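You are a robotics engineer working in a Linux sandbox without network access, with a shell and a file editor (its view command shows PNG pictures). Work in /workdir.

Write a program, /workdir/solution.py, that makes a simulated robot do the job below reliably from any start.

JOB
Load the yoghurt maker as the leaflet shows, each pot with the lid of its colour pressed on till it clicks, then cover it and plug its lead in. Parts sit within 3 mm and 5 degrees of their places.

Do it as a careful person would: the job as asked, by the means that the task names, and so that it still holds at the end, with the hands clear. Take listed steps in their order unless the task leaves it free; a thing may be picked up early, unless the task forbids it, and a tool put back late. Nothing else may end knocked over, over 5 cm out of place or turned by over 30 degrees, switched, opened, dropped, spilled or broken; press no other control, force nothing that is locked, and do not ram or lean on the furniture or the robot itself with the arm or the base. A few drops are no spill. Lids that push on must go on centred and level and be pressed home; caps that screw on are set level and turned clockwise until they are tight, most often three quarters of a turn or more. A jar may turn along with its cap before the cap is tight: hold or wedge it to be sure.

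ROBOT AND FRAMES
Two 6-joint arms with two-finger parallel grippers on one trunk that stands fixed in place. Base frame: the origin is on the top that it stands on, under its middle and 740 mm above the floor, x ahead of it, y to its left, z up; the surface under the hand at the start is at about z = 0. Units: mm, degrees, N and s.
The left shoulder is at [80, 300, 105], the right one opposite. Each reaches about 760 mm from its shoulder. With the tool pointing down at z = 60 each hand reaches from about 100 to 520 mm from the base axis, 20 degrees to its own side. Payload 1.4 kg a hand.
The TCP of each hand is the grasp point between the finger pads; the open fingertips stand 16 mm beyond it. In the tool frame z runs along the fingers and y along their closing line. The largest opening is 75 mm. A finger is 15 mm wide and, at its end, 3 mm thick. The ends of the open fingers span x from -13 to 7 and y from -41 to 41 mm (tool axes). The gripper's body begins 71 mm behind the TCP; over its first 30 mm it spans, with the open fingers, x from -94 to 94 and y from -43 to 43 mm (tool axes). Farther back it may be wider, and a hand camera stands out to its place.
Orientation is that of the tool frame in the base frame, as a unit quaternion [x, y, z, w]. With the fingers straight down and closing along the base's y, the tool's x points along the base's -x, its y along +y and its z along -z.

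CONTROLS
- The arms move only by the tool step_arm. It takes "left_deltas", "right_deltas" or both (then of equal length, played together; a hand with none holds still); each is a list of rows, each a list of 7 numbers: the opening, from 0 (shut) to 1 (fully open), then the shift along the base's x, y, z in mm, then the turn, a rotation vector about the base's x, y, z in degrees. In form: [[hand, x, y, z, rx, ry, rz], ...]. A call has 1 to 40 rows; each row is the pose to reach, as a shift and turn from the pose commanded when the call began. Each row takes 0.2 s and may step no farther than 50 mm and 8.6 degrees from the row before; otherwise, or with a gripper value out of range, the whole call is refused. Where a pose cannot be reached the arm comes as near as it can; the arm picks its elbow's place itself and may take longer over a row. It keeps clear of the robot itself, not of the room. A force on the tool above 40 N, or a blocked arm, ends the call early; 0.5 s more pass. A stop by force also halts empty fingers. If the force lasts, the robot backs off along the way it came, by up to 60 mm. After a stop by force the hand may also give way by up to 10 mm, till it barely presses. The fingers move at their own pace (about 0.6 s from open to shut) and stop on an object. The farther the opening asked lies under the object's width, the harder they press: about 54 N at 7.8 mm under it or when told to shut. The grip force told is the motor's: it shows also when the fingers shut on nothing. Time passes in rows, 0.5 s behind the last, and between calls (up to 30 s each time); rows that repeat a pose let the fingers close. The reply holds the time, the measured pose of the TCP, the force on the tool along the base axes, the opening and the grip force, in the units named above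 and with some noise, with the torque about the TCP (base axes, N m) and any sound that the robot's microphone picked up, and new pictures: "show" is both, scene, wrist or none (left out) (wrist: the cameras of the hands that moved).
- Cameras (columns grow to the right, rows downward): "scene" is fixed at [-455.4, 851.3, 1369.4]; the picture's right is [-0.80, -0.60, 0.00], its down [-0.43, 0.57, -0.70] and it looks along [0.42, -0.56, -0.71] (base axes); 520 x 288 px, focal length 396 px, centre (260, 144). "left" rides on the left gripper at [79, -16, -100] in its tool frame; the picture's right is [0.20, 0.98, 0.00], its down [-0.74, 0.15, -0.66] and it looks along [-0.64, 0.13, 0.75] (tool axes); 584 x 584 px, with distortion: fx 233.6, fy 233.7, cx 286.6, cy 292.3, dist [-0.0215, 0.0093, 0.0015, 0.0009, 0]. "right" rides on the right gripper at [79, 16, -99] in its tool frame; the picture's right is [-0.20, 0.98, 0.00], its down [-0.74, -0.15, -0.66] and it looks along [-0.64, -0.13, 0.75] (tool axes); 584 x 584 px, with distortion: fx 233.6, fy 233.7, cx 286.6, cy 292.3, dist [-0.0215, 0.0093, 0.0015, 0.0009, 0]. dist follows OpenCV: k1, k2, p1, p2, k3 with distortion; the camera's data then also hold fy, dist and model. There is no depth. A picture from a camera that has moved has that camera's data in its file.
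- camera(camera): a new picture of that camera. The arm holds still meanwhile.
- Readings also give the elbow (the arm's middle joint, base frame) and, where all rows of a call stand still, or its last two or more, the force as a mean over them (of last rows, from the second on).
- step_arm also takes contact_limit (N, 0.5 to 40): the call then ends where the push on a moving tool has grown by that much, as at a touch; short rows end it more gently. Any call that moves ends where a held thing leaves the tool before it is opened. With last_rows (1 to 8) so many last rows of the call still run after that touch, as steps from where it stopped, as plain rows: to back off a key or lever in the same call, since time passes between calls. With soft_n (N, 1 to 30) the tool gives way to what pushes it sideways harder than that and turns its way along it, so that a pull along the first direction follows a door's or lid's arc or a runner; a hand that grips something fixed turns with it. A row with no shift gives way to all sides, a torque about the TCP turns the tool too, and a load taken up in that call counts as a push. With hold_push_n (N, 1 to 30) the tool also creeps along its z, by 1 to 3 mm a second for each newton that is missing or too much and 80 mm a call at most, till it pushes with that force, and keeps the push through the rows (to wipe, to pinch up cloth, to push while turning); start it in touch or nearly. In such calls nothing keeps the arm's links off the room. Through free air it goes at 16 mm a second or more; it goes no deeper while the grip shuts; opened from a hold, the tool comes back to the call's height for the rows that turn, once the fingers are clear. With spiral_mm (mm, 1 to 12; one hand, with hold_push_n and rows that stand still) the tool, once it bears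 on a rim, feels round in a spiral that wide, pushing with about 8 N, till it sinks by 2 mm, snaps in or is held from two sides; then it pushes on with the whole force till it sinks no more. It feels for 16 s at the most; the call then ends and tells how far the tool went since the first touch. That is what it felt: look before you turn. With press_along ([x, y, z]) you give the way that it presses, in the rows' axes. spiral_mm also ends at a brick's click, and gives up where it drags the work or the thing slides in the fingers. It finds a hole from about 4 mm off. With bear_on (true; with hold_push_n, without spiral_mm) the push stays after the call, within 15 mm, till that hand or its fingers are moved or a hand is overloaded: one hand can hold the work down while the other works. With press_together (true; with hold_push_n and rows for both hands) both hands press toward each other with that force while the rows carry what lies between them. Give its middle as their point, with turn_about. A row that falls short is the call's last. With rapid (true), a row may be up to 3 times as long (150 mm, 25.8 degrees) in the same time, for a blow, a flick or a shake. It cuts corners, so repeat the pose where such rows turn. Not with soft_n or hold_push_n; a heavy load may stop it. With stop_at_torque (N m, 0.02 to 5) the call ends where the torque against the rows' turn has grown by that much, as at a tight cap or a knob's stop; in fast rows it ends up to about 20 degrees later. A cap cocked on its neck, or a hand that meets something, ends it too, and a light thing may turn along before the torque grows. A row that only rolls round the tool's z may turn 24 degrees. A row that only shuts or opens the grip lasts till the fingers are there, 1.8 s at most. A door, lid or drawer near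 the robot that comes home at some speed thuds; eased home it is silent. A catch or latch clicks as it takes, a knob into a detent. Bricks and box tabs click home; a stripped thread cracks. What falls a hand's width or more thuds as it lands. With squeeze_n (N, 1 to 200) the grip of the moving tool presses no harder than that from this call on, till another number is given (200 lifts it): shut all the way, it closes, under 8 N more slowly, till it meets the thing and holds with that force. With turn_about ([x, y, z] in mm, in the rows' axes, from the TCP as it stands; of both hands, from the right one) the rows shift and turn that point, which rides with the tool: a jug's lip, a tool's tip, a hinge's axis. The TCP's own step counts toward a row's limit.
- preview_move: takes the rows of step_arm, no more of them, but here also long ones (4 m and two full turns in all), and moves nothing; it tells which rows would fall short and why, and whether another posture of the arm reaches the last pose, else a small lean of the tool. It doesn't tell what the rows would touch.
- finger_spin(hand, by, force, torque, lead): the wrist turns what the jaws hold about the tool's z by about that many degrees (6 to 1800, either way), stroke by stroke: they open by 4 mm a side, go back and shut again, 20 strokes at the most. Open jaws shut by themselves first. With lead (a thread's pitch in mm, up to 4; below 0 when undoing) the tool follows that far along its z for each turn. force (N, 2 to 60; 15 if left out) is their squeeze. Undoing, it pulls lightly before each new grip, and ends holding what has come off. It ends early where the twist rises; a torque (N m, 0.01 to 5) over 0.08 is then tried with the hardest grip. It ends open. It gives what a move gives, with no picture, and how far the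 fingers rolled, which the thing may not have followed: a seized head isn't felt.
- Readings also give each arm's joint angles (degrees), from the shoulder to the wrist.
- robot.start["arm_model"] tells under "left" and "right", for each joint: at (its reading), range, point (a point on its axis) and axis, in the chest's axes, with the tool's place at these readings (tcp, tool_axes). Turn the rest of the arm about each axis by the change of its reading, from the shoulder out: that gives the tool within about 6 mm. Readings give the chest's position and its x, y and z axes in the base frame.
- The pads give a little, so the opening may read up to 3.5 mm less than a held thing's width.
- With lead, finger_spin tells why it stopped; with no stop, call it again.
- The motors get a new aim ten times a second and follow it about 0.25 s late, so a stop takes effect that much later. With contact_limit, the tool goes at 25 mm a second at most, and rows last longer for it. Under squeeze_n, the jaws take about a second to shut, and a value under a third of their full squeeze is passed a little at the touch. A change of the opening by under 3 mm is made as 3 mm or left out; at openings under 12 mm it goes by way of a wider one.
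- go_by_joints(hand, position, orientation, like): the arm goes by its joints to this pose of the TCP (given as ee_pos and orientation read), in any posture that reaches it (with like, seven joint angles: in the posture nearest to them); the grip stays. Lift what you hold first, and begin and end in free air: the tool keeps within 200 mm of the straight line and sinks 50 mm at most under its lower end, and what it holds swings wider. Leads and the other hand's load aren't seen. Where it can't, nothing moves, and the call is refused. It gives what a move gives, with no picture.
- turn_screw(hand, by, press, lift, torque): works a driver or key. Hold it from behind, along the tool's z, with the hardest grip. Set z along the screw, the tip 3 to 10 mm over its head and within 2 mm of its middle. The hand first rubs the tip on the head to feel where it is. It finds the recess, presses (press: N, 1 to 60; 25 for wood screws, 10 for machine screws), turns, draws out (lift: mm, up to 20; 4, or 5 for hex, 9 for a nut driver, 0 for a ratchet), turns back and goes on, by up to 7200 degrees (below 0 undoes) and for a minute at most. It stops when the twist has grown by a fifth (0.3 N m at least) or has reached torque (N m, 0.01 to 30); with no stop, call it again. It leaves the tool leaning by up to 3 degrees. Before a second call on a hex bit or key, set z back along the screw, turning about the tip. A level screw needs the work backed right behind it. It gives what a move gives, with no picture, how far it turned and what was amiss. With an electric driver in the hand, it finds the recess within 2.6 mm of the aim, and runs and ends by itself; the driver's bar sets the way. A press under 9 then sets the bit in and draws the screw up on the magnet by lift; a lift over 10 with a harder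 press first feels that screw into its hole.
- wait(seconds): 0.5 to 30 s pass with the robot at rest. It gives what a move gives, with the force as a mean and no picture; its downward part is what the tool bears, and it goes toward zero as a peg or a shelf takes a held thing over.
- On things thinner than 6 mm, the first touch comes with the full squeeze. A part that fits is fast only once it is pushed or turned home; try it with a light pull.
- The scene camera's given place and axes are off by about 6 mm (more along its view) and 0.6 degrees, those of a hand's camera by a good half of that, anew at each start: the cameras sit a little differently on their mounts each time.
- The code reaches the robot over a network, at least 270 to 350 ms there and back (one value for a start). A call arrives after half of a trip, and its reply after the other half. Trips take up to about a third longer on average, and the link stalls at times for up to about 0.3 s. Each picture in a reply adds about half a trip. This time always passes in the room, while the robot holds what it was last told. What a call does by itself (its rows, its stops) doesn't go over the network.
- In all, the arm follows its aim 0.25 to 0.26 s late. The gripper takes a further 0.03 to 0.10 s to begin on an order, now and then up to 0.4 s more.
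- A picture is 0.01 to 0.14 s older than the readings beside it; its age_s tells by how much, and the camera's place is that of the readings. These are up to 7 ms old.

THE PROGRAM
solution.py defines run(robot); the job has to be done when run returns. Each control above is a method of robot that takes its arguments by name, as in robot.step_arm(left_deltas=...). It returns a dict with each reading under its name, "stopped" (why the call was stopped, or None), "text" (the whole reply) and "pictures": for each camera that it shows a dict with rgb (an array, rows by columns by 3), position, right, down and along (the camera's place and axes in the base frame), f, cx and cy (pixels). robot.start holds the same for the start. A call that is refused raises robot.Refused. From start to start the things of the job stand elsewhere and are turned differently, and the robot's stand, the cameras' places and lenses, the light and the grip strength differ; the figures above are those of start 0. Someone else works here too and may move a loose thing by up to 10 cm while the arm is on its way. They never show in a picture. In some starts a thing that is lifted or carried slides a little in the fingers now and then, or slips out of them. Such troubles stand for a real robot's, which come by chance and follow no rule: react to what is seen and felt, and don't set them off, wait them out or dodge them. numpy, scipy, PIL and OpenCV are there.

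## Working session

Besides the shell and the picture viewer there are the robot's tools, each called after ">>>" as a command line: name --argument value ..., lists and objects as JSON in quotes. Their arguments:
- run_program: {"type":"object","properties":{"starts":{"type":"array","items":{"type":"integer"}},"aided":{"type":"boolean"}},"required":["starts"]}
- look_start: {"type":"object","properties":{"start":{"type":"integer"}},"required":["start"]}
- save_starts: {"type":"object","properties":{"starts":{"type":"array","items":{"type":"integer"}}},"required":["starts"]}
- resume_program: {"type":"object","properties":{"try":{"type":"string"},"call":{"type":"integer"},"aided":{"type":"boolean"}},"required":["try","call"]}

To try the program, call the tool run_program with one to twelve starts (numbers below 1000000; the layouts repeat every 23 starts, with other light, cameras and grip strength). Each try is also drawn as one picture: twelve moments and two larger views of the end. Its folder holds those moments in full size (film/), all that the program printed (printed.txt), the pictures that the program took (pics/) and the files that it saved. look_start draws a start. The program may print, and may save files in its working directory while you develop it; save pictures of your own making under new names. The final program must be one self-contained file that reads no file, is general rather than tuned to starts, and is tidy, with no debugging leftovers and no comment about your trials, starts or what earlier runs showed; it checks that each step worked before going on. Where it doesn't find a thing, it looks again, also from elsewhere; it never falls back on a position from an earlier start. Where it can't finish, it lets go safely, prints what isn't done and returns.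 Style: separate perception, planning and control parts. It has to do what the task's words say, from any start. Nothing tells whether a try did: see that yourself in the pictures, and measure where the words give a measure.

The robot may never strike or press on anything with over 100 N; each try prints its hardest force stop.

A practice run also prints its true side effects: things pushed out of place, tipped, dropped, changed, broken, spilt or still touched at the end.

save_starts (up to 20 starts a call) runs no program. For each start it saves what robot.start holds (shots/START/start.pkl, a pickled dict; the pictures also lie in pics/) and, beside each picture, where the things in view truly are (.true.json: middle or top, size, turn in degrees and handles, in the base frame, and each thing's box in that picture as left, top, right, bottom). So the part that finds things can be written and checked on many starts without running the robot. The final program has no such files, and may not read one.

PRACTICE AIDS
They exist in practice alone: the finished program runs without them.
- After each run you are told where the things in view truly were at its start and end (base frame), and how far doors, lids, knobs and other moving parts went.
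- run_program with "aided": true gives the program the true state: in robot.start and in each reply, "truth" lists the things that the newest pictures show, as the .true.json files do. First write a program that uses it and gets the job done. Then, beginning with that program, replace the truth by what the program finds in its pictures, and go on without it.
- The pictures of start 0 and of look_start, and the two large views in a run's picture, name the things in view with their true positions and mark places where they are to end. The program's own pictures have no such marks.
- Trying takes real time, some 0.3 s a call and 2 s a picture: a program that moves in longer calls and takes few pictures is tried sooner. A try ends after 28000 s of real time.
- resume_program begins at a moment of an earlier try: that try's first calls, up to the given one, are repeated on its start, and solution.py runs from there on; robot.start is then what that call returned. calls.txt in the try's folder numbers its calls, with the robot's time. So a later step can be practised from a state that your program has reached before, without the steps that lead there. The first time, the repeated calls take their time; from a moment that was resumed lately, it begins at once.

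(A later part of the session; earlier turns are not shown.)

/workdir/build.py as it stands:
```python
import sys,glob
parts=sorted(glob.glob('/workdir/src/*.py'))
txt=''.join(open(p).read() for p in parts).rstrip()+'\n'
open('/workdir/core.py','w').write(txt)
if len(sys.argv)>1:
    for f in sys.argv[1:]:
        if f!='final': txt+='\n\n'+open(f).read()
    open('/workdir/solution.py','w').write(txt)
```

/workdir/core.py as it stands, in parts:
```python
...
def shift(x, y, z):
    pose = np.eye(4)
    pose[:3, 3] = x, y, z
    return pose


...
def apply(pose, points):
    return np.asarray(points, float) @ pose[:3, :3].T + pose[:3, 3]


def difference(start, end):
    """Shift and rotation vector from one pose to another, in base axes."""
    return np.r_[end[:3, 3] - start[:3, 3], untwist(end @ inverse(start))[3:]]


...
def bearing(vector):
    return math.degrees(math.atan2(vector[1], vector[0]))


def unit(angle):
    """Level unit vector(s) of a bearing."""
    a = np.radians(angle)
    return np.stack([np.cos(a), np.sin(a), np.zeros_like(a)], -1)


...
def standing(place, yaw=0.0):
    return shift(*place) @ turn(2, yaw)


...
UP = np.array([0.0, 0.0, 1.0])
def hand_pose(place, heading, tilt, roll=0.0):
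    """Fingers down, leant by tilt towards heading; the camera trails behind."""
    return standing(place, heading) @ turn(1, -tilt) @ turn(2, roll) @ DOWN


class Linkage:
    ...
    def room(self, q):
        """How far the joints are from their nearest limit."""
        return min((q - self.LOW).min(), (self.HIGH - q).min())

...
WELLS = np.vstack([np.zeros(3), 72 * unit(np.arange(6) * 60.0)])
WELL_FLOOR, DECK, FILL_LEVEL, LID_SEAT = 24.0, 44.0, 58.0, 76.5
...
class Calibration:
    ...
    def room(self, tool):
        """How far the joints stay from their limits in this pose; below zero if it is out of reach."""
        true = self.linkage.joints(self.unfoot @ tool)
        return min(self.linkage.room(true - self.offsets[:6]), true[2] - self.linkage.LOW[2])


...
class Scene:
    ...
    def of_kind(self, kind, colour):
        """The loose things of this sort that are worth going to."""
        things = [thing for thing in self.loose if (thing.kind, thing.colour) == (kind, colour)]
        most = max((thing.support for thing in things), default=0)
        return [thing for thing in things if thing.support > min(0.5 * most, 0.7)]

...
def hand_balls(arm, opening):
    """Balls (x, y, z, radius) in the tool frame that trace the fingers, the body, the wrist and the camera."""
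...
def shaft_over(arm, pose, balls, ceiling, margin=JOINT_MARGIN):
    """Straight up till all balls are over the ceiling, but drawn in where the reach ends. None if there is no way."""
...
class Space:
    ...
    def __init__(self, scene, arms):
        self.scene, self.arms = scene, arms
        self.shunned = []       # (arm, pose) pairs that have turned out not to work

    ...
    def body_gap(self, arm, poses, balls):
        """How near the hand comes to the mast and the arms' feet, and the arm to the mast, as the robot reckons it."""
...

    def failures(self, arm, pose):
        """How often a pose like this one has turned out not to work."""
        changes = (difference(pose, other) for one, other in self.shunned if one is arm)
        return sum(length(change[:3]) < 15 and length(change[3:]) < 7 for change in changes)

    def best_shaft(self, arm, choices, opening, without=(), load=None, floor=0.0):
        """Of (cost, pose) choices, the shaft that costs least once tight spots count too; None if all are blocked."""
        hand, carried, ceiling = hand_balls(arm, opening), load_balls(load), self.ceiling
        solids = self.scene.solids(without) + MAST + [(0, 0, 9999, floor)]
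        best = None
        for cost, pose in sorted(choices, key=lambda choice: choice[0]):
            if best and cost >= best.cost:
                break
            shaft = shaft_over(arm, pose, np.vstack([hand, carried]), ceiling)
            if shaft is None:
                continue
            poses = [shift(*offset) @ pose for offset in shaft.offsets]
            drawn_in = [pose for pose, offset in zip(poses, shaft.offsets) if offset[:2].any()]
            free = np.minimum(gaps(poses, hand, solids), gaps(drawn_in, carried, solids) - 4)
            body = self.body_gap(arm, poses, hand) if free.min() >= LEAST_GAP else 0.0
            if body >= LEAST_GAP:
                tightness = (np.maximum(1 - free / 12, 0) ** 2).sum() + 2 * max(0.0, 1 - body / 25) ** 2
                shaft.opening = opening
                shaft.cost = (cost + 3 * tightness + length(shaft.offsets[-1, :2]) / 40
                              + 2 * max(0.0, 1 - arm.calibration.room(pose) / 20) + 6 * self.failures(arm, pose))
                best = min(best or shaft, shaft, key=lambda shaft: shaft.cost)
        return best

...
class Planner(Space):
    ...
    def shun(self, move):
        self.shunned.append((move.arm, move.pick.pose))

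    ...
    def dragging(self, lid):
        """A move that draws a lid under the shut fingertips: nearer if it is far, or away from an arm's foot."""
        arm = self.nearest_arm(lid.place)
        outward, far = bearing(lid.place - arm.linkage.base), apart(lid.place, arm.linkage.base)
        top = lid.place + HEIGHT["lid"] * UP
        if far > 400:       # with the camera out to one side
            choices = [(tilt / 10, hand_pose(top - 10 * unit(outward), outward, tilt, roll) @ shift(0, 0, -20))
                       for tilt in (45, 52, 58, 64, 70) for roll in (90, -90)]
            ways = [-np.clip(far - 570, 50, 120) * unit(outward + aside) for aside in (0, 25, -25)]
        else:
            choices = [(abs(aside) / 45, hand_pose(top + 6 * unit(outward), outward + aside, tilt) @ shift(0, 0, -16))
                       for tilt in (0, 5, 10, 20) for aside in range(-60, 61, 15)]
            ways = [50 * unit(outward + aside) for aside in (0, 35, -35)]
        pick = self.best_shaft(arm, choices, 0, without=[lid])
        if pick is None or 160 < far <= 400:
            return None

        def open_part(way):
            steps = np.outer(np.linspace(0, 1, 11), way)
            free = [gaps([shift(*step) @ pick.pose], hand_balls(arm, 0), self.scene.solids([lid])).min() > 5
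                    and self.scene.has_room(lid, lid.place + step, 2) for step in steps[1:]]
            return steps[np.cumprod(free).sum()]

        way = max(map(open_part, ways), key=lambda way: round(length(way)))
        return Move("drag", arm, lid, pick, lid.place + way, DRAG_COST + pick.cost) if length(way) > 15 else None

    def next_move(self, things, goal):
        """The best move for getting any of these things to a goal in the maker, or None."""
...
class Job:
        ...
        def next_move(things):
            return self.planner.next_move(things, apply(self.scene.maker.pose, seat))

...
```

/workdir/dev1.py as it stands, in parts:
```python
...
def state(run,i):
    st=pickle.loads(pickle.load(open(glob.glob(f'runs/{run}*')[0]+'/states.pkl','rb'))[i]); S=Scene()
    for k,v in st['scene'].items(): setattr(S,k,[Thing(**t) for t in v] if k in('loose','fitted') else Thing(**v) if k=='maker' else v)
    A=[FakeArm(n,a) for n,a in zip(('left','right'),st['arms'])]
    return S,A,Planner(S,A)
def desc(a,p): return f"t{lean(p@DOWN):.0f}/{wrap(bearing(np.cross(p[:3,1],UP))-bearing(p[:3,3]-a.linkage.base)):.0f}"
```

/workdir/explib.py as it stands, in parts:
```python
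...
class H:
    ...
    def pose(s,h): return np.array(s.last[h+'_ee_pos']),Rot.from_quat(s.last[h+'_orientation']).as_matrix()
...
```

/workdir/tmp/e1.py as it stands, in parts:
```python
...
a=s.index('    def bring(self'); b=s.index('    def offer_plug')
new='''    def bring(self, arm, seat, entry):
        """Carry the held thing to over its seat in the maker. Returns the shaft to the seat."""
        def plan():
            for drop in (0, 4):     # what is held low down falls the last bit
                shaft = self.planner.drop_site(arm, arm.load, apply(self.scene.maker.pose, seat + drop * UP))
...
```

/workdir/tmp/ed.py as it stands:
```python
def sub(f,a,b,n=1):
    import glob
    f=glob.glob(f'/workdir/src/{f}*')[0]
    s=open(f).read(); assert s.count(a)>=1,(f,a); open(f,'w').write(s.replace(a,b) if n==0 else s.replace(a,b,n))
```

```bash
cd /workdir; cut -c1-170 runs/034_start7/trace.txt | head -70
```

```text
627 0s STEP 17 plug_in () cpu1
629 1419s  confirm plug True [455.8 352.6  -3.4] 0.85/40 None
631 1424s  drift 1.01
631 1424s  confirm plug True [456.3 352.1  -0.3] 0.96/45 (array([464., 356.,   0.]), 90)
636 1431s  sink 0.57 off [-0.3 -0.3] F [-0.9 -0.1  1.2]
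640 1437s  load [ 0.6  0.  10.1] pitch 5.74 lean 2.31 [456.  351.3  36.1] 0.94/15 0.94/15 w 19.0 (array([464., 355.,  35.]), 87)
642 1444s  load [ 0.6  0.1 10.1] pitch 6.32 lean 0.96 [511.9 298.5  42.2] 0.94/15 0.94/15 w 19.0 (array([520., 303.,  42.]), 89)
642 1444s  socket True [477.  261.7   0.6] 0.81/30 0.92/34
645 1448s  load [ 0.5  0.1 10. ] pitch 6.74 lean 2.36 [503.3 287.8  30.7] 0.94/15 0.94/15 w 19.0 (array([512., 293.,  30.]), 91)
645 1448s  socket True [477.1 260.9   0.6] 0.88/30 0.88/30
649 1454s  sink 0.1 off [0.3 0.7] F [ 3.7 -0.1 -0.4]
651 1455s   F1 [12.1 -0.   4.2] [0.  0.4 0.1] f [ 2.8 -3.2 -1.3] False TRUE [161.5   2.1  27. ] yaw 0.0 tilt 92 ft [18.0, 36.0] M [392.3 170.3]
653 1457s   F3 [ 9.3 -1.3  4.1] [-0.1  0.7 -0. ] f [ 5.2 -1.8 -0.2] False TRUE [160.8   1.4  27. ] yaw 0.0 tilt 92 ft [18.0, 36.0] M [392.3 170.3]
655 1460s   F6 [ 7.8 -1.4  4.5] [ 0.   0.  -0.4] f [ 8.6 -1.3  0.1] False TRUE [160.1   0.7  27. ] yaw 0.0 tilt 91 ft [19.0, 36.0] M [392.3 170.3]
657 1462s   F6 [ 7.4 -2.3  3.9] [-0.3 -0.4 -0.4] f [ 9.5 -0.6  1.4] False TRUE [160.8  -0.   27. ] yaw 0.0 tilt 91 ft [19.0, 35.0] M [392.3 170.3]
659 1464s   F6 [ 7.5 -2.3  3.8] [-0.1 -0.3 -0.4] f [ 7.9 -1.   0.5] False TRUE [160.8  -0.   27. ] yaw 0.0 tilt 91 ft [19.0, 35.0] M [392.3 170.3]
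661 1466s   F6 [ 7.3 -2.6  2. ] [-0.3 -0.4 -0.4] f [ 8.6 -0.2  2.3] False TRUE [160.8  -0.   26. ] yaw 0.0 tilt 91 ft [17.0, 34.0] M [392.3 170.3]
664 1467s   F6 [ 6.1 -1.1 -0.6] [ 0.2 -0.2 -0.4] f [ 8.   0.2 -0.3] False unseen
666 1470s   F6 [ 6.  -1.1 -1.1] [ 0.3 -0.3 -0.4] f [ 9.3 -0.6  3.1] False TRUE [159.4   1.4  23. ] yaw 0.0 tilt 91 ft [14.0, 31.0] M [392.3 170.3]
668 1472s   F6 [ 5.8 -1.2 -1.5] [ 0.1 -0.4 -0.4] f [ 8.3 -0.1  4.4] False TRUE [159.4   1.4  23. ] yaw 0.0 tilt 91 ft [14.0, 31.0] M [392.3 170.3]
670 1474s   F6 [ 5.8 -1.2 -1.8] [ 0.1 -0.4 -0.4] f [8.6 0.4 6.2] False TRUE [159.4   1.4  23. ] yaw 0.0 tilt 91 ft [14.0, 31.0] M [392.3 170.3]
672 1476s   F9 [ 4.6 -1.5 -1.6] [ 0.2 -0.2 -0.5] f [10.8  1.2  4.5] False TRUE [159.4   1.4  23. ] yaw 0.0 tilt 91 ft [14.0, 31.0] M [392.3 170.3]
674 1478s   F12 [ 3.4 -1.4 -1.3] [ 0.5 -0.2 -0.5] f [13.3  1.4  3.2] False TRUE [158.7   0.7  23. ] yaw 0.0 tilt 91 ft [14.0, 31.0] M [392.3 170.3]
676 1481s   F15 [-0.8 -1.7 -1.3] [ 0.5  0.3 -0.5] f [16.2  3.   3.6] False TRUE [155.2   1.4  23. ] yaw 0.0 tilt 91 ft [14.0, 31.0] M [392.3 170.3]
678 1483s   F18 [-3.1 -2.3 -0.7] [ 0.5 -0.3 -0.9] f [20.9  1.9  2.8] False TRUE [154.5   2.1  23. ] yaw 0.0 tilt 90 ft [15.0, 31.0] M [392.3 170.3]
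679 1486s ! heard: snap
680 1486s   F21 [-8.1 -1.9 -0.8] [ 0.7 -0.1 -0.4] f [20.1  2.7  2. ] True TRUE [149.5   1.4  23. ] yaw 0.0 tilt 90 ft [15.0, 31.0] M [392.3 170.3]
682 1490s   F0 [-1.  -0.1 -0.6] [-0.1 -1.4  0.5] f [ 1.1  1.8 -1.5] True TRUE [150.2   2.1  23. ] yaw 1.0 tilt 90 ft [15.0, 31.0] M [392.3 170.3]
686 1496s  drift 0.51
686 1496s  admit True 0.60/28 [-1.  -0.2  0.6] (array([497., 278.,  15.]), 90)
```

```bash
cd /workdir && grep -n "STEP\|TROUBLE" runs/028_start38/trace.txt | tail -12; grep "plan" runs/028_start38/trace.txt | tail -62 | cut -c1-130 | awk 'NR<14 || NR>56'; sed -n 70,200p dev1.py; cat tmp/z9.py; cat tmp/p0.py
```

```text
145:316 594s STEP 9 lid_pot ('white', 0) cpu81
168:353 664s STEP 10 lid_pot ('purple', 2) cpu88
191:386 726s STEP 11 lid_pot ('purple', 4) cpu97
211:417 786s STEP 12 lid_pot ('purple', 6) cpu103
232:453 849s STEP 13 lid_pot ('yellow', 1) cpu108
254:486 912s STEP 14 lid_pot ('yellow', 3) cpu118
277:522 982s STEP 15 lid_pot ('yellow', 5) cpu127
458:622 1346s TROUBLE lid_pot the lid could not be fetched
639:724 1773s TROUBLE lid_pot the lid could not be fetched
820:826 2207s TROUBLE lid_pot the lid could not be fetched
1001:928 2660s TROUBLE lid_pot the lid could not be fetched
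1182:1030 3040s TROUBLE lid_pot the lid could not be fetched
962 2824s plan 1 fit right yellow lid [ 163.2 -273.5   -1.2] t5/-30 [ 420.5 -334.    76.9] 2073.74
963 2824s plan 1 fit right yellow lid [ 163.2 -273.5   -1.2] t5/-30 [ 420.5 -334.    76.9] 2079.74
964 2824s plan 1 fit right yellow lid [ 163.2 -273.5   -1.2] t5/-30 [ 420.5 -334.    76.9] 2085.74
965 2824s plan 1 fit right yellow lid [ 163.2 -273.5   -1.2] t5/-30 [ 420.5 -334.    76.9] 2091.74
966 2824s plan 1 fit right yellow lid [ 163.2 -273.5   -1.2] t5/-30 [ 420.5 -334.    76.9] 2097.74
967 2824s plan 1 fit right yellow lid [ 163.2 -273.5   -1.2] t5/-30 [ 420.5 -334.    76.9] 2103.74
968 2824s plan 1 fit right yellow lid [ 163.2 -273.5   -1.2] t5/-30 [ 420.5 -334.    76.9] 2109.74
969 2824s plan 1 fit right yellow lid [ 163.2 -273.5   -1.2] t5/-30 [ 420.5 -334.    76.9] 2115.74
970 2824s plan 1 fit right yellow lid [ 163.2 -273.5   -1.2] t5/-30 [ 420.5 -334.    76.9] 2121.74
972 2857s plan 1 fit right yellow lid [ 163.2 -273.4   -0.8] t5/-30 [ 420.5 -334.    76.9] 2121.7
973 2857s plan 1 fit right yellow lid [ 163.2 -273.4   -0.8] t5/-30 [ 420.5 -334.    76.9] 2127.7
974 2857s plan 1 fit right yellow lid [ 163.2 -273.4   -0.8] t5/-30 [ 420.5 -334.    76.9] 2133.7
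975 2857s plan 1 fit right yellow lid [ 163.2 -273.4   -0.8] t5/-30 [ 420.5 -334.    76.9] 2139.7
1024 3040s plan 1 fit right yellow lid [ 163.1 -272.9   -1.3] t5/-30 [ 420.5 -334.    76.9] 2373.75
1025 3040s plan 1 fit right yellow lid [ 163.1 -272.9   -1.3] t5/-30 [ 420.5 -334.    76.9] 2379.75
1026 3040s plan 1 fit right yellow lid [ 163.1 -272.9   -1.3] t5/-30 [ 420.5 -334.    76.9] 2385.75
1027 3040s plan 1 fit right yellow lid [ 163.1 -272.9   -1.3] t5/-30 [ 420.5 -334.    76.9] 2391.75
1028 3040s plan 1 fit right yellow lid [ 163.1 -272.9   -1.3] t5/-30 [ 420.5 -334.    76.9] 2397.75
1029 3040s plan 1 fit right yellow lid [ 163.1 -272.9   -1.3] t5/-30 [ 420.5 -334.    76.9] 2403.75
    def __init__(s,n,st):
        s.name=n; s.linkage=Linkage(n); s.calibration=Calibration(s.linkage); s.calibration.adopt(st[0]); s.calibration.mount=st[1]
        s.tool=s.calibration.tool(s.linkage.joints(st[2])); s.load=None
def state(run,i):
    st=pickle.loads(pickle.load(open(glob.glob(f'runs/{run}*')[0]+'/states.pkl','rb'))[i]); S=Scene()
    for k,v in st['scene'].items(): setattr(S,k,[Thing(**t) for t in v] if k in('loose','fitted') else Thing(**v) if k=='maker' else v)
    A=[FakeArm(n,a) for n,a in zip(('left','right'),st['arms'])]
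    return S,A,Planner(S,A)
def desc(a,p): return f"t{lean(p@DOWN):.0f}/{wrap(bearing(np.cross(p[:3,1],UP))-bearing(p[:3,3]-a.linkage.base)):.0f}"
from dev1 import *
S,A,P=state('026_start8',9); a=A[1]; S.loose=[]
from multiprocessing import Pool
def f(arg):
    kind,c,ang=arg; out=[]
    for r in (105,115,122,130,140):
        t=Thing(kind,'yellow',standing(np.array(c)+r*unit(ang))); S.loose=[t]
        m=cheapest(P.carry('stage',b,t,np.array([380.,0,0])) for b in A if apart(b.linkage.base,t.place)<420)
        out.append(f'{m.arm.name[0]}{desc(m.arm,m.pick.pose):8s}{"n" if m.pick.opening<70 else " "}c{m.cost:2.0f} g{P.body_gap(m.arm,[m.pick.pose],hand_balls(m.arm,m.pick.opening)):2.0f}' if m else '-'*18)
    return f'{kind} {c} {ang:4d} '+' | '.join(out)
args=[(k,(60,-300,0),x) for k in("lid","pot") for x in (-70,-54,-30,0,55,70)]
with Pool(2) as p: print('\n'.join(p.map(f,args)))
from dev1 import *
sys.path.insert(0,'tmp'); from lay import layout
ex=pickle.load(open('runs/011_start1/cal.pkl','rb'))
OFF=np.array(eval(os.environ.get('OFF','0,0,0')),float)
class FA:
    def __init__(s,n):
        s.name=n; s.linkage=Linkage(n); s.calibration=Calibration(s.linkage); s.calibration.mount=ex['mount'][n=='right']; s.tool=stance(s,-60*s.linkage.side,190,175,3)
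CO=dict(quince='yellow',damson='purple',plain='white')
def scene_of(s):
    S=Scene()
    for t in layout(s):
        n=t['name'].split(); P=np.r_[t['centre'][:2],0]+OFF
        if 'maker' in n: S.maker=Thing('maker','white',standing(apply(standing(P,t['yaw']+180),[-9.5,-4.2,0]),t['yaw']+180))
        elif 'lid' in n: S.loose.append(Thing('lid',n[0],standing(P),2,2))
        elif 'pot' in n: S.loose.append(Thing('pot',CO[n[0]],standing(P),2,2))
        elif 'cover' in n: S.loose.append(Thing('cover','green',standing(P),2,2))
    m=S.maker
    pl=standing((227,430,0),180) if s==12 else standing(m.place+(72,186,0),135) if s in(7,9,13,14,21,22) else standing((277,-71 if s in (18,20) else -120,0),180)
    pl=shift(*OFF)@pl if s not in(7,9,13,14,21,22) else pl
    S.loose.append(Thing('plug','dark',pl,2,2)); S.bare[:]=(GRID[...,0]>0)&(GRID[...,0]<700)&(abs(GRID[...,1])<500)
    return S
def desc(a,p): 
    return f"t{lean(p@DOWN):.0f}/{wrap(bearing(np.cross(p[:3,1],UP))-bearing(p[:3,3]-a.linkage.base)):.0f}"
def sim(s,S=None):
    S=S or scene_of(s); A=[FA('left'),FA('right')]; P=Planner(S,A); out=[]; t0=time.time()
    plug=S.of_kind('plug','dark')[0]
    try: ang=P.maker_turn(plug)
    except Trouble as e: ang=0; out.append('NOTURN')
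    out.append(f'turn{ang}')
    n=math.ceil(abs(ang)/45)
    for i in range(n):
        try: m=P.stroke(ang/n); out.append(f's{m.cost:.1f}')
        except Trouble: out.append('NOSTROKE')
        S.maker.pose=S.maker.pose@turn(2,ang/n)
    def go(a,sh,op,load=None):
        try: P.route(a,sh.top,op,load)
        except Trouble: out.append('NOROUTE')
        a.tool=sh.top
    for kind,z,L in (('pot',WELL_FLOOR,LEAFLET),('lid',LID_SEAT,LEAFLET),('cover',DECK,[('green',0)])):
        for c,w in L:
            seat=WELLS[w]+z*UP; goal=apply(S.maker.pose,seat); tag=''
            if not S.of_kind(kind,c): continue
            for k in range(5):
                m=P.next_move(S.of_kind(kind,c),goal)
                if m is None: out.append(f'{tag}NONE:{kind}{c}{[t.place[:2] for t in S.of_kind(kind,c)]}'); break
                go(m.arm,m.pick,75)
                if m.action=='drag': m.thing.pose=standing(m.thing.place+.85*(m.goal-m.thing.place)); tag+='D'; continue
                load=replace(m.thing,pose=pose_in_hand(m.pick.pose,m.thing)); S.lifted(m.thing); d=P.drop_site(m.arm,load,m.goal); go(m.arm,d,54,load)
                if m.action=='fit':
                    S.fitted.append(replace(m.thing,pose=standing(seat))); out.append(f'{tag}{lean(m.pick.pose@DOWN):.0f}'+(f'({m.cost:.0f})' if m.cost>7 else '')); break
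                m.thing.pose=standing(m.goal); S.loose.append(m.thing); tag+=f'{m.arm.name[0]}{lean(m.pick.pose@DOWN):.0f}>'
        out.append('|')
    m=P.plugging(plug,S.maker.pose); out.append(f'plug {m.arm.name[0]} {desc(m.arm,m.pick.pose)} c{m.cost:.1f}' if m else 'NOPLUG')
    print(s,' '.join(out),f'{time.time()-t0:.0f}s',flush=True)
if __name__=='__main__':
    for s in map(int,sys.argv[1:]): sim(s)
```

```bash
cd /workdir && ./trc 028_start38 522 534 | head -30; cat > tmp/q2.py <<'EOF'
from dev1 import *
S,A,P=state('028_start38',15); a=A[1]
print([(t.name,t.place,t.error) for t in S.loose]); print(a.calibration.offsets)
lid=S.of_kind('lid','yellow')[0]; lid.pose=standing((163.2,-273.5,-1))
outward=bearing(lid.place-a.linkage.base); top=lid.place+16*UP
for off in (6,12,18):
  for tilt in (-15,-10,-5,0,5,10,20):
    row=[]
    for aside in range(-90,91,15):
        p=hand_pose(top+off*unit(outward),outward+aside,tilt)@shift(0,0,-16); hb=hand_balls(a,0)
        sh=shaft_over(a,p,hb,P.ceiling)
        poses=[shift(*o)@p for o in sh.offsets] if sh else [p]
        row.append(f'{a.calibration.room(p):3.0f}/{P.body_gap(a,poses,hb):3.0f}{" " if sh else "x"}')
    print(off,f'{tilt:3d}',' '.join(row))
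EOF
./py tmp/q2.py; python3 -c "
import pickle
V,log=pickle.load(open('runs/028_start38/views.pkl','rb'))
print([ (t['name'],t['centre']) for x in V for t in x['truth'] if x['n']>522 and t['centre'][2]<20][:3])"
```

```text
522 982s  admit True 1.00/46 [ 0.  -1.4 -0.5] ([ 293., -335.,   76.]), 0)
522 982s STEP 15 lid_pot ('yellow', 5) cpu127
522 982s plan 1 fit right yellow lid [ 164.4 -272.9    0. ] t5/-30 [ 420.5 -334.    76.9] 9.52
524 993s  confirm yellow lid True [ 163.4 -273.9   -1.6] 0.96/44 ([ 162., -271.,    0.]), 0)
524 993s plan 1 fit right yellow lid [ 163.4 -273.9   -1.6] t5/-30 [ 420.5 -334.    76.9] 9.78
525 993s ! right hand would fall short: row 2 (row 2: the arm would meet the robot's body; short by 12.0 mm and 0.0 degrees; no clear posture reaches the last pose from here; it does with the tool tur
525 993s plan 1 fit right yellow lid [ 163.4 -273.9   -1.6] t5/-30 [ 420.5 -334.    76.9] 15.78
526 993s ! right hand would fall short: row 2 (row 2: the arm would meet the robot's body; short by 12.0 mm and 0.0 degrees; no clear posture reaches the last pose from here; it does with the tool tur
526 993s plan 1 fit right yellow lid [ 163.4 -273.9   -1.6] t5/-30 [ 420.5 -334.    76.9] 21.78
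527 993s ! right hand would fall short: row 2 (row 2: the arm would meet the robot's body; short by 12.0 mm and 0.0 degrees; no clear posture reaches the last pose from here; it does with the tool tur
527 993s plan 1 fit right yellow lid [ 163.4 -273.9   -1.6] t5/-30 [ 420.5 -334.    76.9] 27.78
528 993s ! right hand would fall short: row 2 (row 2: the arm would meet the robot's body; short by 12.0 mm and 0.0 degrees; no clear posture reaches the last pose from here; it does with the tool tur
528 993s plan 1 fit right yellow lid [ 163.4 -273.9   -1.6] t5/-30 [ 420.5 -334.    76.9] 33.78
529 993s ! right hand would fall short: row 2 (row 2: the arm would meet the robot's body; short by 12.0 mm and 0.0 degrees; no clear posture reaches the last pose from here; it does with the tool tur
529 993s plan 1 fit right yellow lid [ 163.4 -273.9   -1.6] t5/-30 [ 420.5 -334.    76.9] 39.78
530 993s ! right hand would fall short: row 2 (row 2: the arm would meet the robot's body; short by 12.0 mm and 0.0 degrees; no clear posture reaches the last pose from here; it does with the tool tur
530 993s plan 1 fit right yellow lid [ 163.4 -273.9   -1.6] t5/-30 [ 420.5 -334.    76.9] 45.78
531 993s ! right hand would fall short: row 2 (row 2: the arm would meet the robot's body; short by 12.0 mm and 0.0 degrees; no clear posture reaches the last pose from here; it does with the tool tur
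531 993s plan 1 fit right yellow lid [ 163.4 -273.9   -1.6] t5/-30 [ 420.5 -334.    76.9] 51.78
532 993s ! right hand would fall short: row 2 (row 2: the arm would meet the robot's body; short by 12.0 mm and 0.0 degrees; no clear posture reaches the last pose from here; it does with the tool tur
532 993s plan 1 fit right yellow lid [ 163.4 -273.9   -1.6] t5/-30 [ 420.5 -334.    76.9] 57.78
534 1029s  confirm yellow lid True [ 163.5 -273.6   -1.2] 0.93/43 ([ 162., -271.,    0.]), 0)
534 1029s plan 1 fit right yellow lid [ 163.5 -273.6   -1.2] t5/-30 [ 420.5 -334.    76.9] 57.72
[('cover', array([527.12,  57.79,   0.  ]), np.float64(6.119496919630301)), ('yellow lid', array([ 164.38, -272.86,    0.  ]), np.float64(3.351871978859784)), ('plug', array([ 279.39, -120.27,    0.  ]), np.float64(2.940210394209056))]
[ 0.49  0.18 -0.25 -1.16  1.37  1.88 -3.52 -0.78  0.92  0.07 -0.44]
6 -15  25/  1x  25/  5x  25/ 14x  24/ 25x  24/ 19x  24/  4x  24/ -7x  24/-11x  24/ -5x  24/  8x  25/ 13x  25/  5x  25/  1x
6 -10  25/ -0x  26/  1x  26/  8x  26/ 18x  26/ 16x  26/ -2x  26/-15x  26/-18x  26/ -9x  26/  7x  26/  7x  26/  2x  25/  1x
6  -5  25/ -0x  26/ -2x  27/  2x  27/ 11x  27/ 13x  27/ -7x  27/-23x  27/-27x  27/-13x  27/  6x  26/  2x  26/ -1x  24/  1x
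6   0  24/  0x  26/ -5x  27/ -3x  28/  4x  29/ 10x  29/-11   29/-32   29/-35   29/-16x  28/  3x  27/ -3x  26/ -3x  24/  2x
6   5  23/  1x  25/ -6x  27/ -8x  27/ -3   28/  7   28/-16   28/-39   28/-41   28/-18   27/ -3   27/ -7x  25/ -5x  23/  3x
6  10  22/  1x  25/ -7x  25/-12x  25/ -9   25/  0   25/-18   25/-42   25/-43   25/-19   25/ -9   25/-10x  25/ -5x  22/  1x
6  20  19/ -2x  22/ -7x  23/-16x  22/-23   21/-18   20/-17   20/-42   20/-40   21/-20   22/-22   23/-14x  22/ -4x  15/ -1x
12 -15  26/  6x  26/ 10x  25/ 19x  25/ 31x  24/ 23x  24/  8x  24/ -3x  24/ -6x  24/ -0x  25/ 12x  25/ 19x  26/ 11x  26/  7x
12 -10  26/  5x  26/  7x  26/ 13x  26/ 23x  26/ 20x  26/  2x  26/-10x  26/-14x  26/ -5x  26/ 11x  26/ 13x  26/  7x  26/  6x
12  -5  25/  5x  26/  4x  27/  8x  28/ 16x  28/ 17x  28/ -3x  28/-19x  28/-22x  28/ -9x  28/ 10x  27/  8x  26/  5x  25/  6x
12   0  25/  5x  26/  1x  28/  3x  29/ 10x  29/ 12   30/ -8   30/-28   30/-30   29/-13   29/  7x  28/  3x  26/  2x  25/  7x
12   5  24/  6x  26/ -1x  27/ -2x  28/  3   28/  9   29/-15   29/-36   29/-38   28/-17   28/  3   27/ -1x  26/  1x  24/  8x
12  10  23/  7x  26/ -2x  26/ -6   26/ -3   26/  6   26/-18   26/-42   26/-42   26/-19   26/ -3   26/ -5   26/  0x  23/  7x
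12  20  20/  3x  23/ -2x  24/-11x  22/-18   21/-14   21/-18   20/-44   21/-42   21/-16   22/-17   24/ -9x  23/  1x  16/  5x
18 -15  26/ 12x  26/ 16x  26/ 25x  25/ 36x  24/ 27x  24/ 13x  24/  2x  24/ -1x  24/  5x  25/ 17x  26/ 25x  26/ 17x  26/ 13x
18 -10  26/ 11x  27/ 13x  27/ 19x  27/ 29x  26/ 24x  26/  7x  26/ -6x  26/ -9x  26/ -0x  27/ 15x  27/ 19x  27/ 13x  26/ 12x
18  -5  26/ 11x  27/  9x  28/ 14x  28/ 22x  28/ 20x  28/  1x  28/-14x  28/-17x  28/ -5x  28/ 13x  28/ 14x  27/ 10x  26/ 12x
18   0  26/ 11x  27/  7x  28/  9x  29/ 15   30/ 15   30/ -6   30/-23   30/-25   30/-10   29/  9   28/  9x  27/  8x  26/ 13x
18   5  25/ 12x  27/  5x  28/  4   29/  9   29/ 11   30/-13   30/-32   30/-34   29/-16   29/  8   28/  5   27/  7x  25/ 14x
18  10  24/ 12x  27/  4x  27/ -0   27/  3   27/  8   27/-18   27/-42   27/-42   27/-19   27/  3   27/  1   27/  6x  24/ 12x
18  20  20/  9x  25/  4x  24/ -7   23/-12   22/ -8   21/-18   21/-46   21/-44   22/-16   23/-12   24/ -4   24/  7x  16/ 10x
[('yellow pot lid', [162.0, -271.0, 8.0]), ('yellow pot lid', [162.0, -271.0, 8.0]), ('yellow pot lid', [162.0, -271.0, 8.0])]
```

```bash
cd /workdir && cat > tmp/e2.py <<'EOF'
from ed import sub
sub('60','self.shunned = []       # (arm, pose) pairs that have turned out not to work','self.shunned = []       # moves that have turned out not to work')
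sub('60','''    def failures(self, arm, pose):
        """How often a pose like this one has turned out not to work."""
        changes = (difference(pose, other) for one, other in self.shunned if one is arm)
''','''    def failures(self, arm, pose, opening):
        """How often a grip like this one has turned out not to work."""
        changes = (difference(pose, move.pick.pose) for move in self.shunned if (move.arm, move.pick.opening) == (arm, opening))
''')
sub('60','6 * self.failures(arm, pose))','6 * self.failures(arm, pose, opening))')
sub('65','self.shunned.append((move.arm, move.pick.pose))','self.shunned.append(move)')
sub('65','''            choices = [(abs(aside) / 45, hand_pose(top + 6 * unit(outward), outward + aside, tilt) @ shift(0, 0, -16))
                       for tilt in (0, 5, 10, 20) for aside in range(-60, 61, 15)]''','''            choices = [(abs(aside) / 45 + out / 20, hand_pose(top + out * unit(outward), outward + aside, tilt) @ shift(0, 0, -16))
                       for out, tilt, aside in product((6, 16), (0, 5, 10, 20), range(-60, 61, 5))]''')
EOF
PYTHONPATH=tmp python3 tmp/e2.py; cat > tmp/q2.py <<'EOF'
from dev1 import *
S,A,P=state('028_start38',15); a=A[1]
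lid=S.of_kind('lid','yellow')[0]; lid.pose=standing((163.2,-273.5,-1))
for i in range(6):
    t=time.time(); m=P.next_move([lid],apply(S.maker.pose,WELLS[5]+LID_SEAT*UP))
    print(m.action,desc(a,m.pick.pose),m.pick.opening,m.pick.pose[:3,3],m.goal,m.cost,P.body_gap(a,[m.pick.pose],hand_balls(a,m.pick.opening)),time.time()-t); P.shun(m)
EOF
./py tmp/q2.py; grep -m1 -A3 "no clear posture" runs/028_start38/calls.txt | cut -c1-600; head -c 600 runs/028_start38/calls.txt
```

```text
fit t5/-30 75 [ 162.44 -273.29   20.47] [ 420.51 -333.96   76.89] 9.716369996093352 2.4114333199707616 2.50685453414917
drag t0/-35 0 [ 178.7  -269.52   31.  ] [ 192.48 -239.33   -1.  ] 9.979472915921345 20.134012652658598 2.765631914138794
drag t0/-45 0 [ 178.7  -269.52   31.  ] [ 185.98 -246.92   -1.  ] 11.245029354477564 13.495284427710615 2.6222212314605713
drag t5/-30 0 [ 177.35 -269.15   30.94] [ 195.74 -235.54   -1.  ] 11.64823630740942 9.925291459621185 2.6998305320739746
drag t5/-40 0 [ 177.44 -268.92   30.94] [ 195.74 -235.54   -1.  ] 11.88839355368274 9.863452532054758 2.6072256565093994
drag t0/45 0 [ 178.7  -269.52   31.  ] [ 195.74 -235.54   -1.  ] 12.410332901158984 8.510316036865326 2.61970591545105
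1 4.8 s step_arm
2 5.8 s step_arm
3 9.7 s step_arm
4 10.8 s step_arm
5 14.8 s step_arm
6 15.9 s step_arm
7 18.9 s step_arm
8 19.9 s step_arm
9 24.4 s step_arm
10 25.4 s step_arm
11 29.7 s step_arm
12 30.8 s step_arm
13 37.0 s step_arm
14 38.1 s step_arm
15 42.1 s step_arm
16 43.1 s step_arm
17 47.0 s step_arm
18 48.1 s step_arm
19 50.7 s step_arm
20 51.9 s step_arm
21 56.2 s step_arm
22 57.3 s step_arm
23 61.5 s step_arm
24 62.6 s step_arm
25 98.9 s step_arm
26 100.0 s step_arm
27 108.3 s step_arm
28 109.4 s step_arm
29 111.0 s preview_move
30 113.3 s step_arm
31 114.4 s step_arm
32 116.1 s st
```

```bash
cd /workdir && nproc; free -g | head -2; (OFF=-8,0,0 ./py tmp/p0.py 13 14 21 16 17 & OFF=-8,0,0 ./py tmp/p0.py 22 11 18 19 20; wait)
```

```text
2
               total        used        free      shared  buff/cache   available
Mem:               3           0           3           0           0           3
22 turn0 10 15 15 15 25 30 | D40(10) 15 20 35 15 15 20 | l64>20 | plug l t5/-43 c7.1 8s
13 turn0 30 15 15 20 15 20 15 | 30 15 15 45(10) 15 20 D35 | l64>20 | plug l t5/-53 c7.6 10s
14 turn0 15 10 15 20 15 15 15 | 30 15 40 D30 15 15 15 | l60>20 | plug l t5/-53 c7.6 10s
11 turn0 15 15 20 r40>15 15 15 15 | 15 15 25 40 15 15 5 | 35 | plug r t3/-41 c3.6 16s
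21 turn20 s0.0 35 15 15 25 15 15 20 | 25 15 15 40 15 15 D40 | l72>25 | plug l t5/-52 c11.8 9s
18 turn0 15 15 10 30 15 15 15 | 15 15 15 15 15 15 25 | 35 | plug r t5/-48 c3.9 19s
16 turn0 5 15 15 25 15 15 15 | 15 15 10 20 15 20 25 | 35 | plug r t3/-41 c3.6 16s
19 turn0 15 15 15 20 15 15 25 | 15 15 20 5(7) 15 20 35 | 30 | plug r t3/-41 c3.6 15s
17 turn0 5 15 10 15 15 15 10 | 15 15 15 10 15 30 35 | 35 | plug r t3/-41 c3.6 14s
20 turn0 15 15 15 25 15 15 5 | 10 15 20 30 15 15 l15>15 | 30 | plug r t5/-48 c3.9 19s
```

```bash
cd /workdir && ./mk
```

```text
(no output)
```

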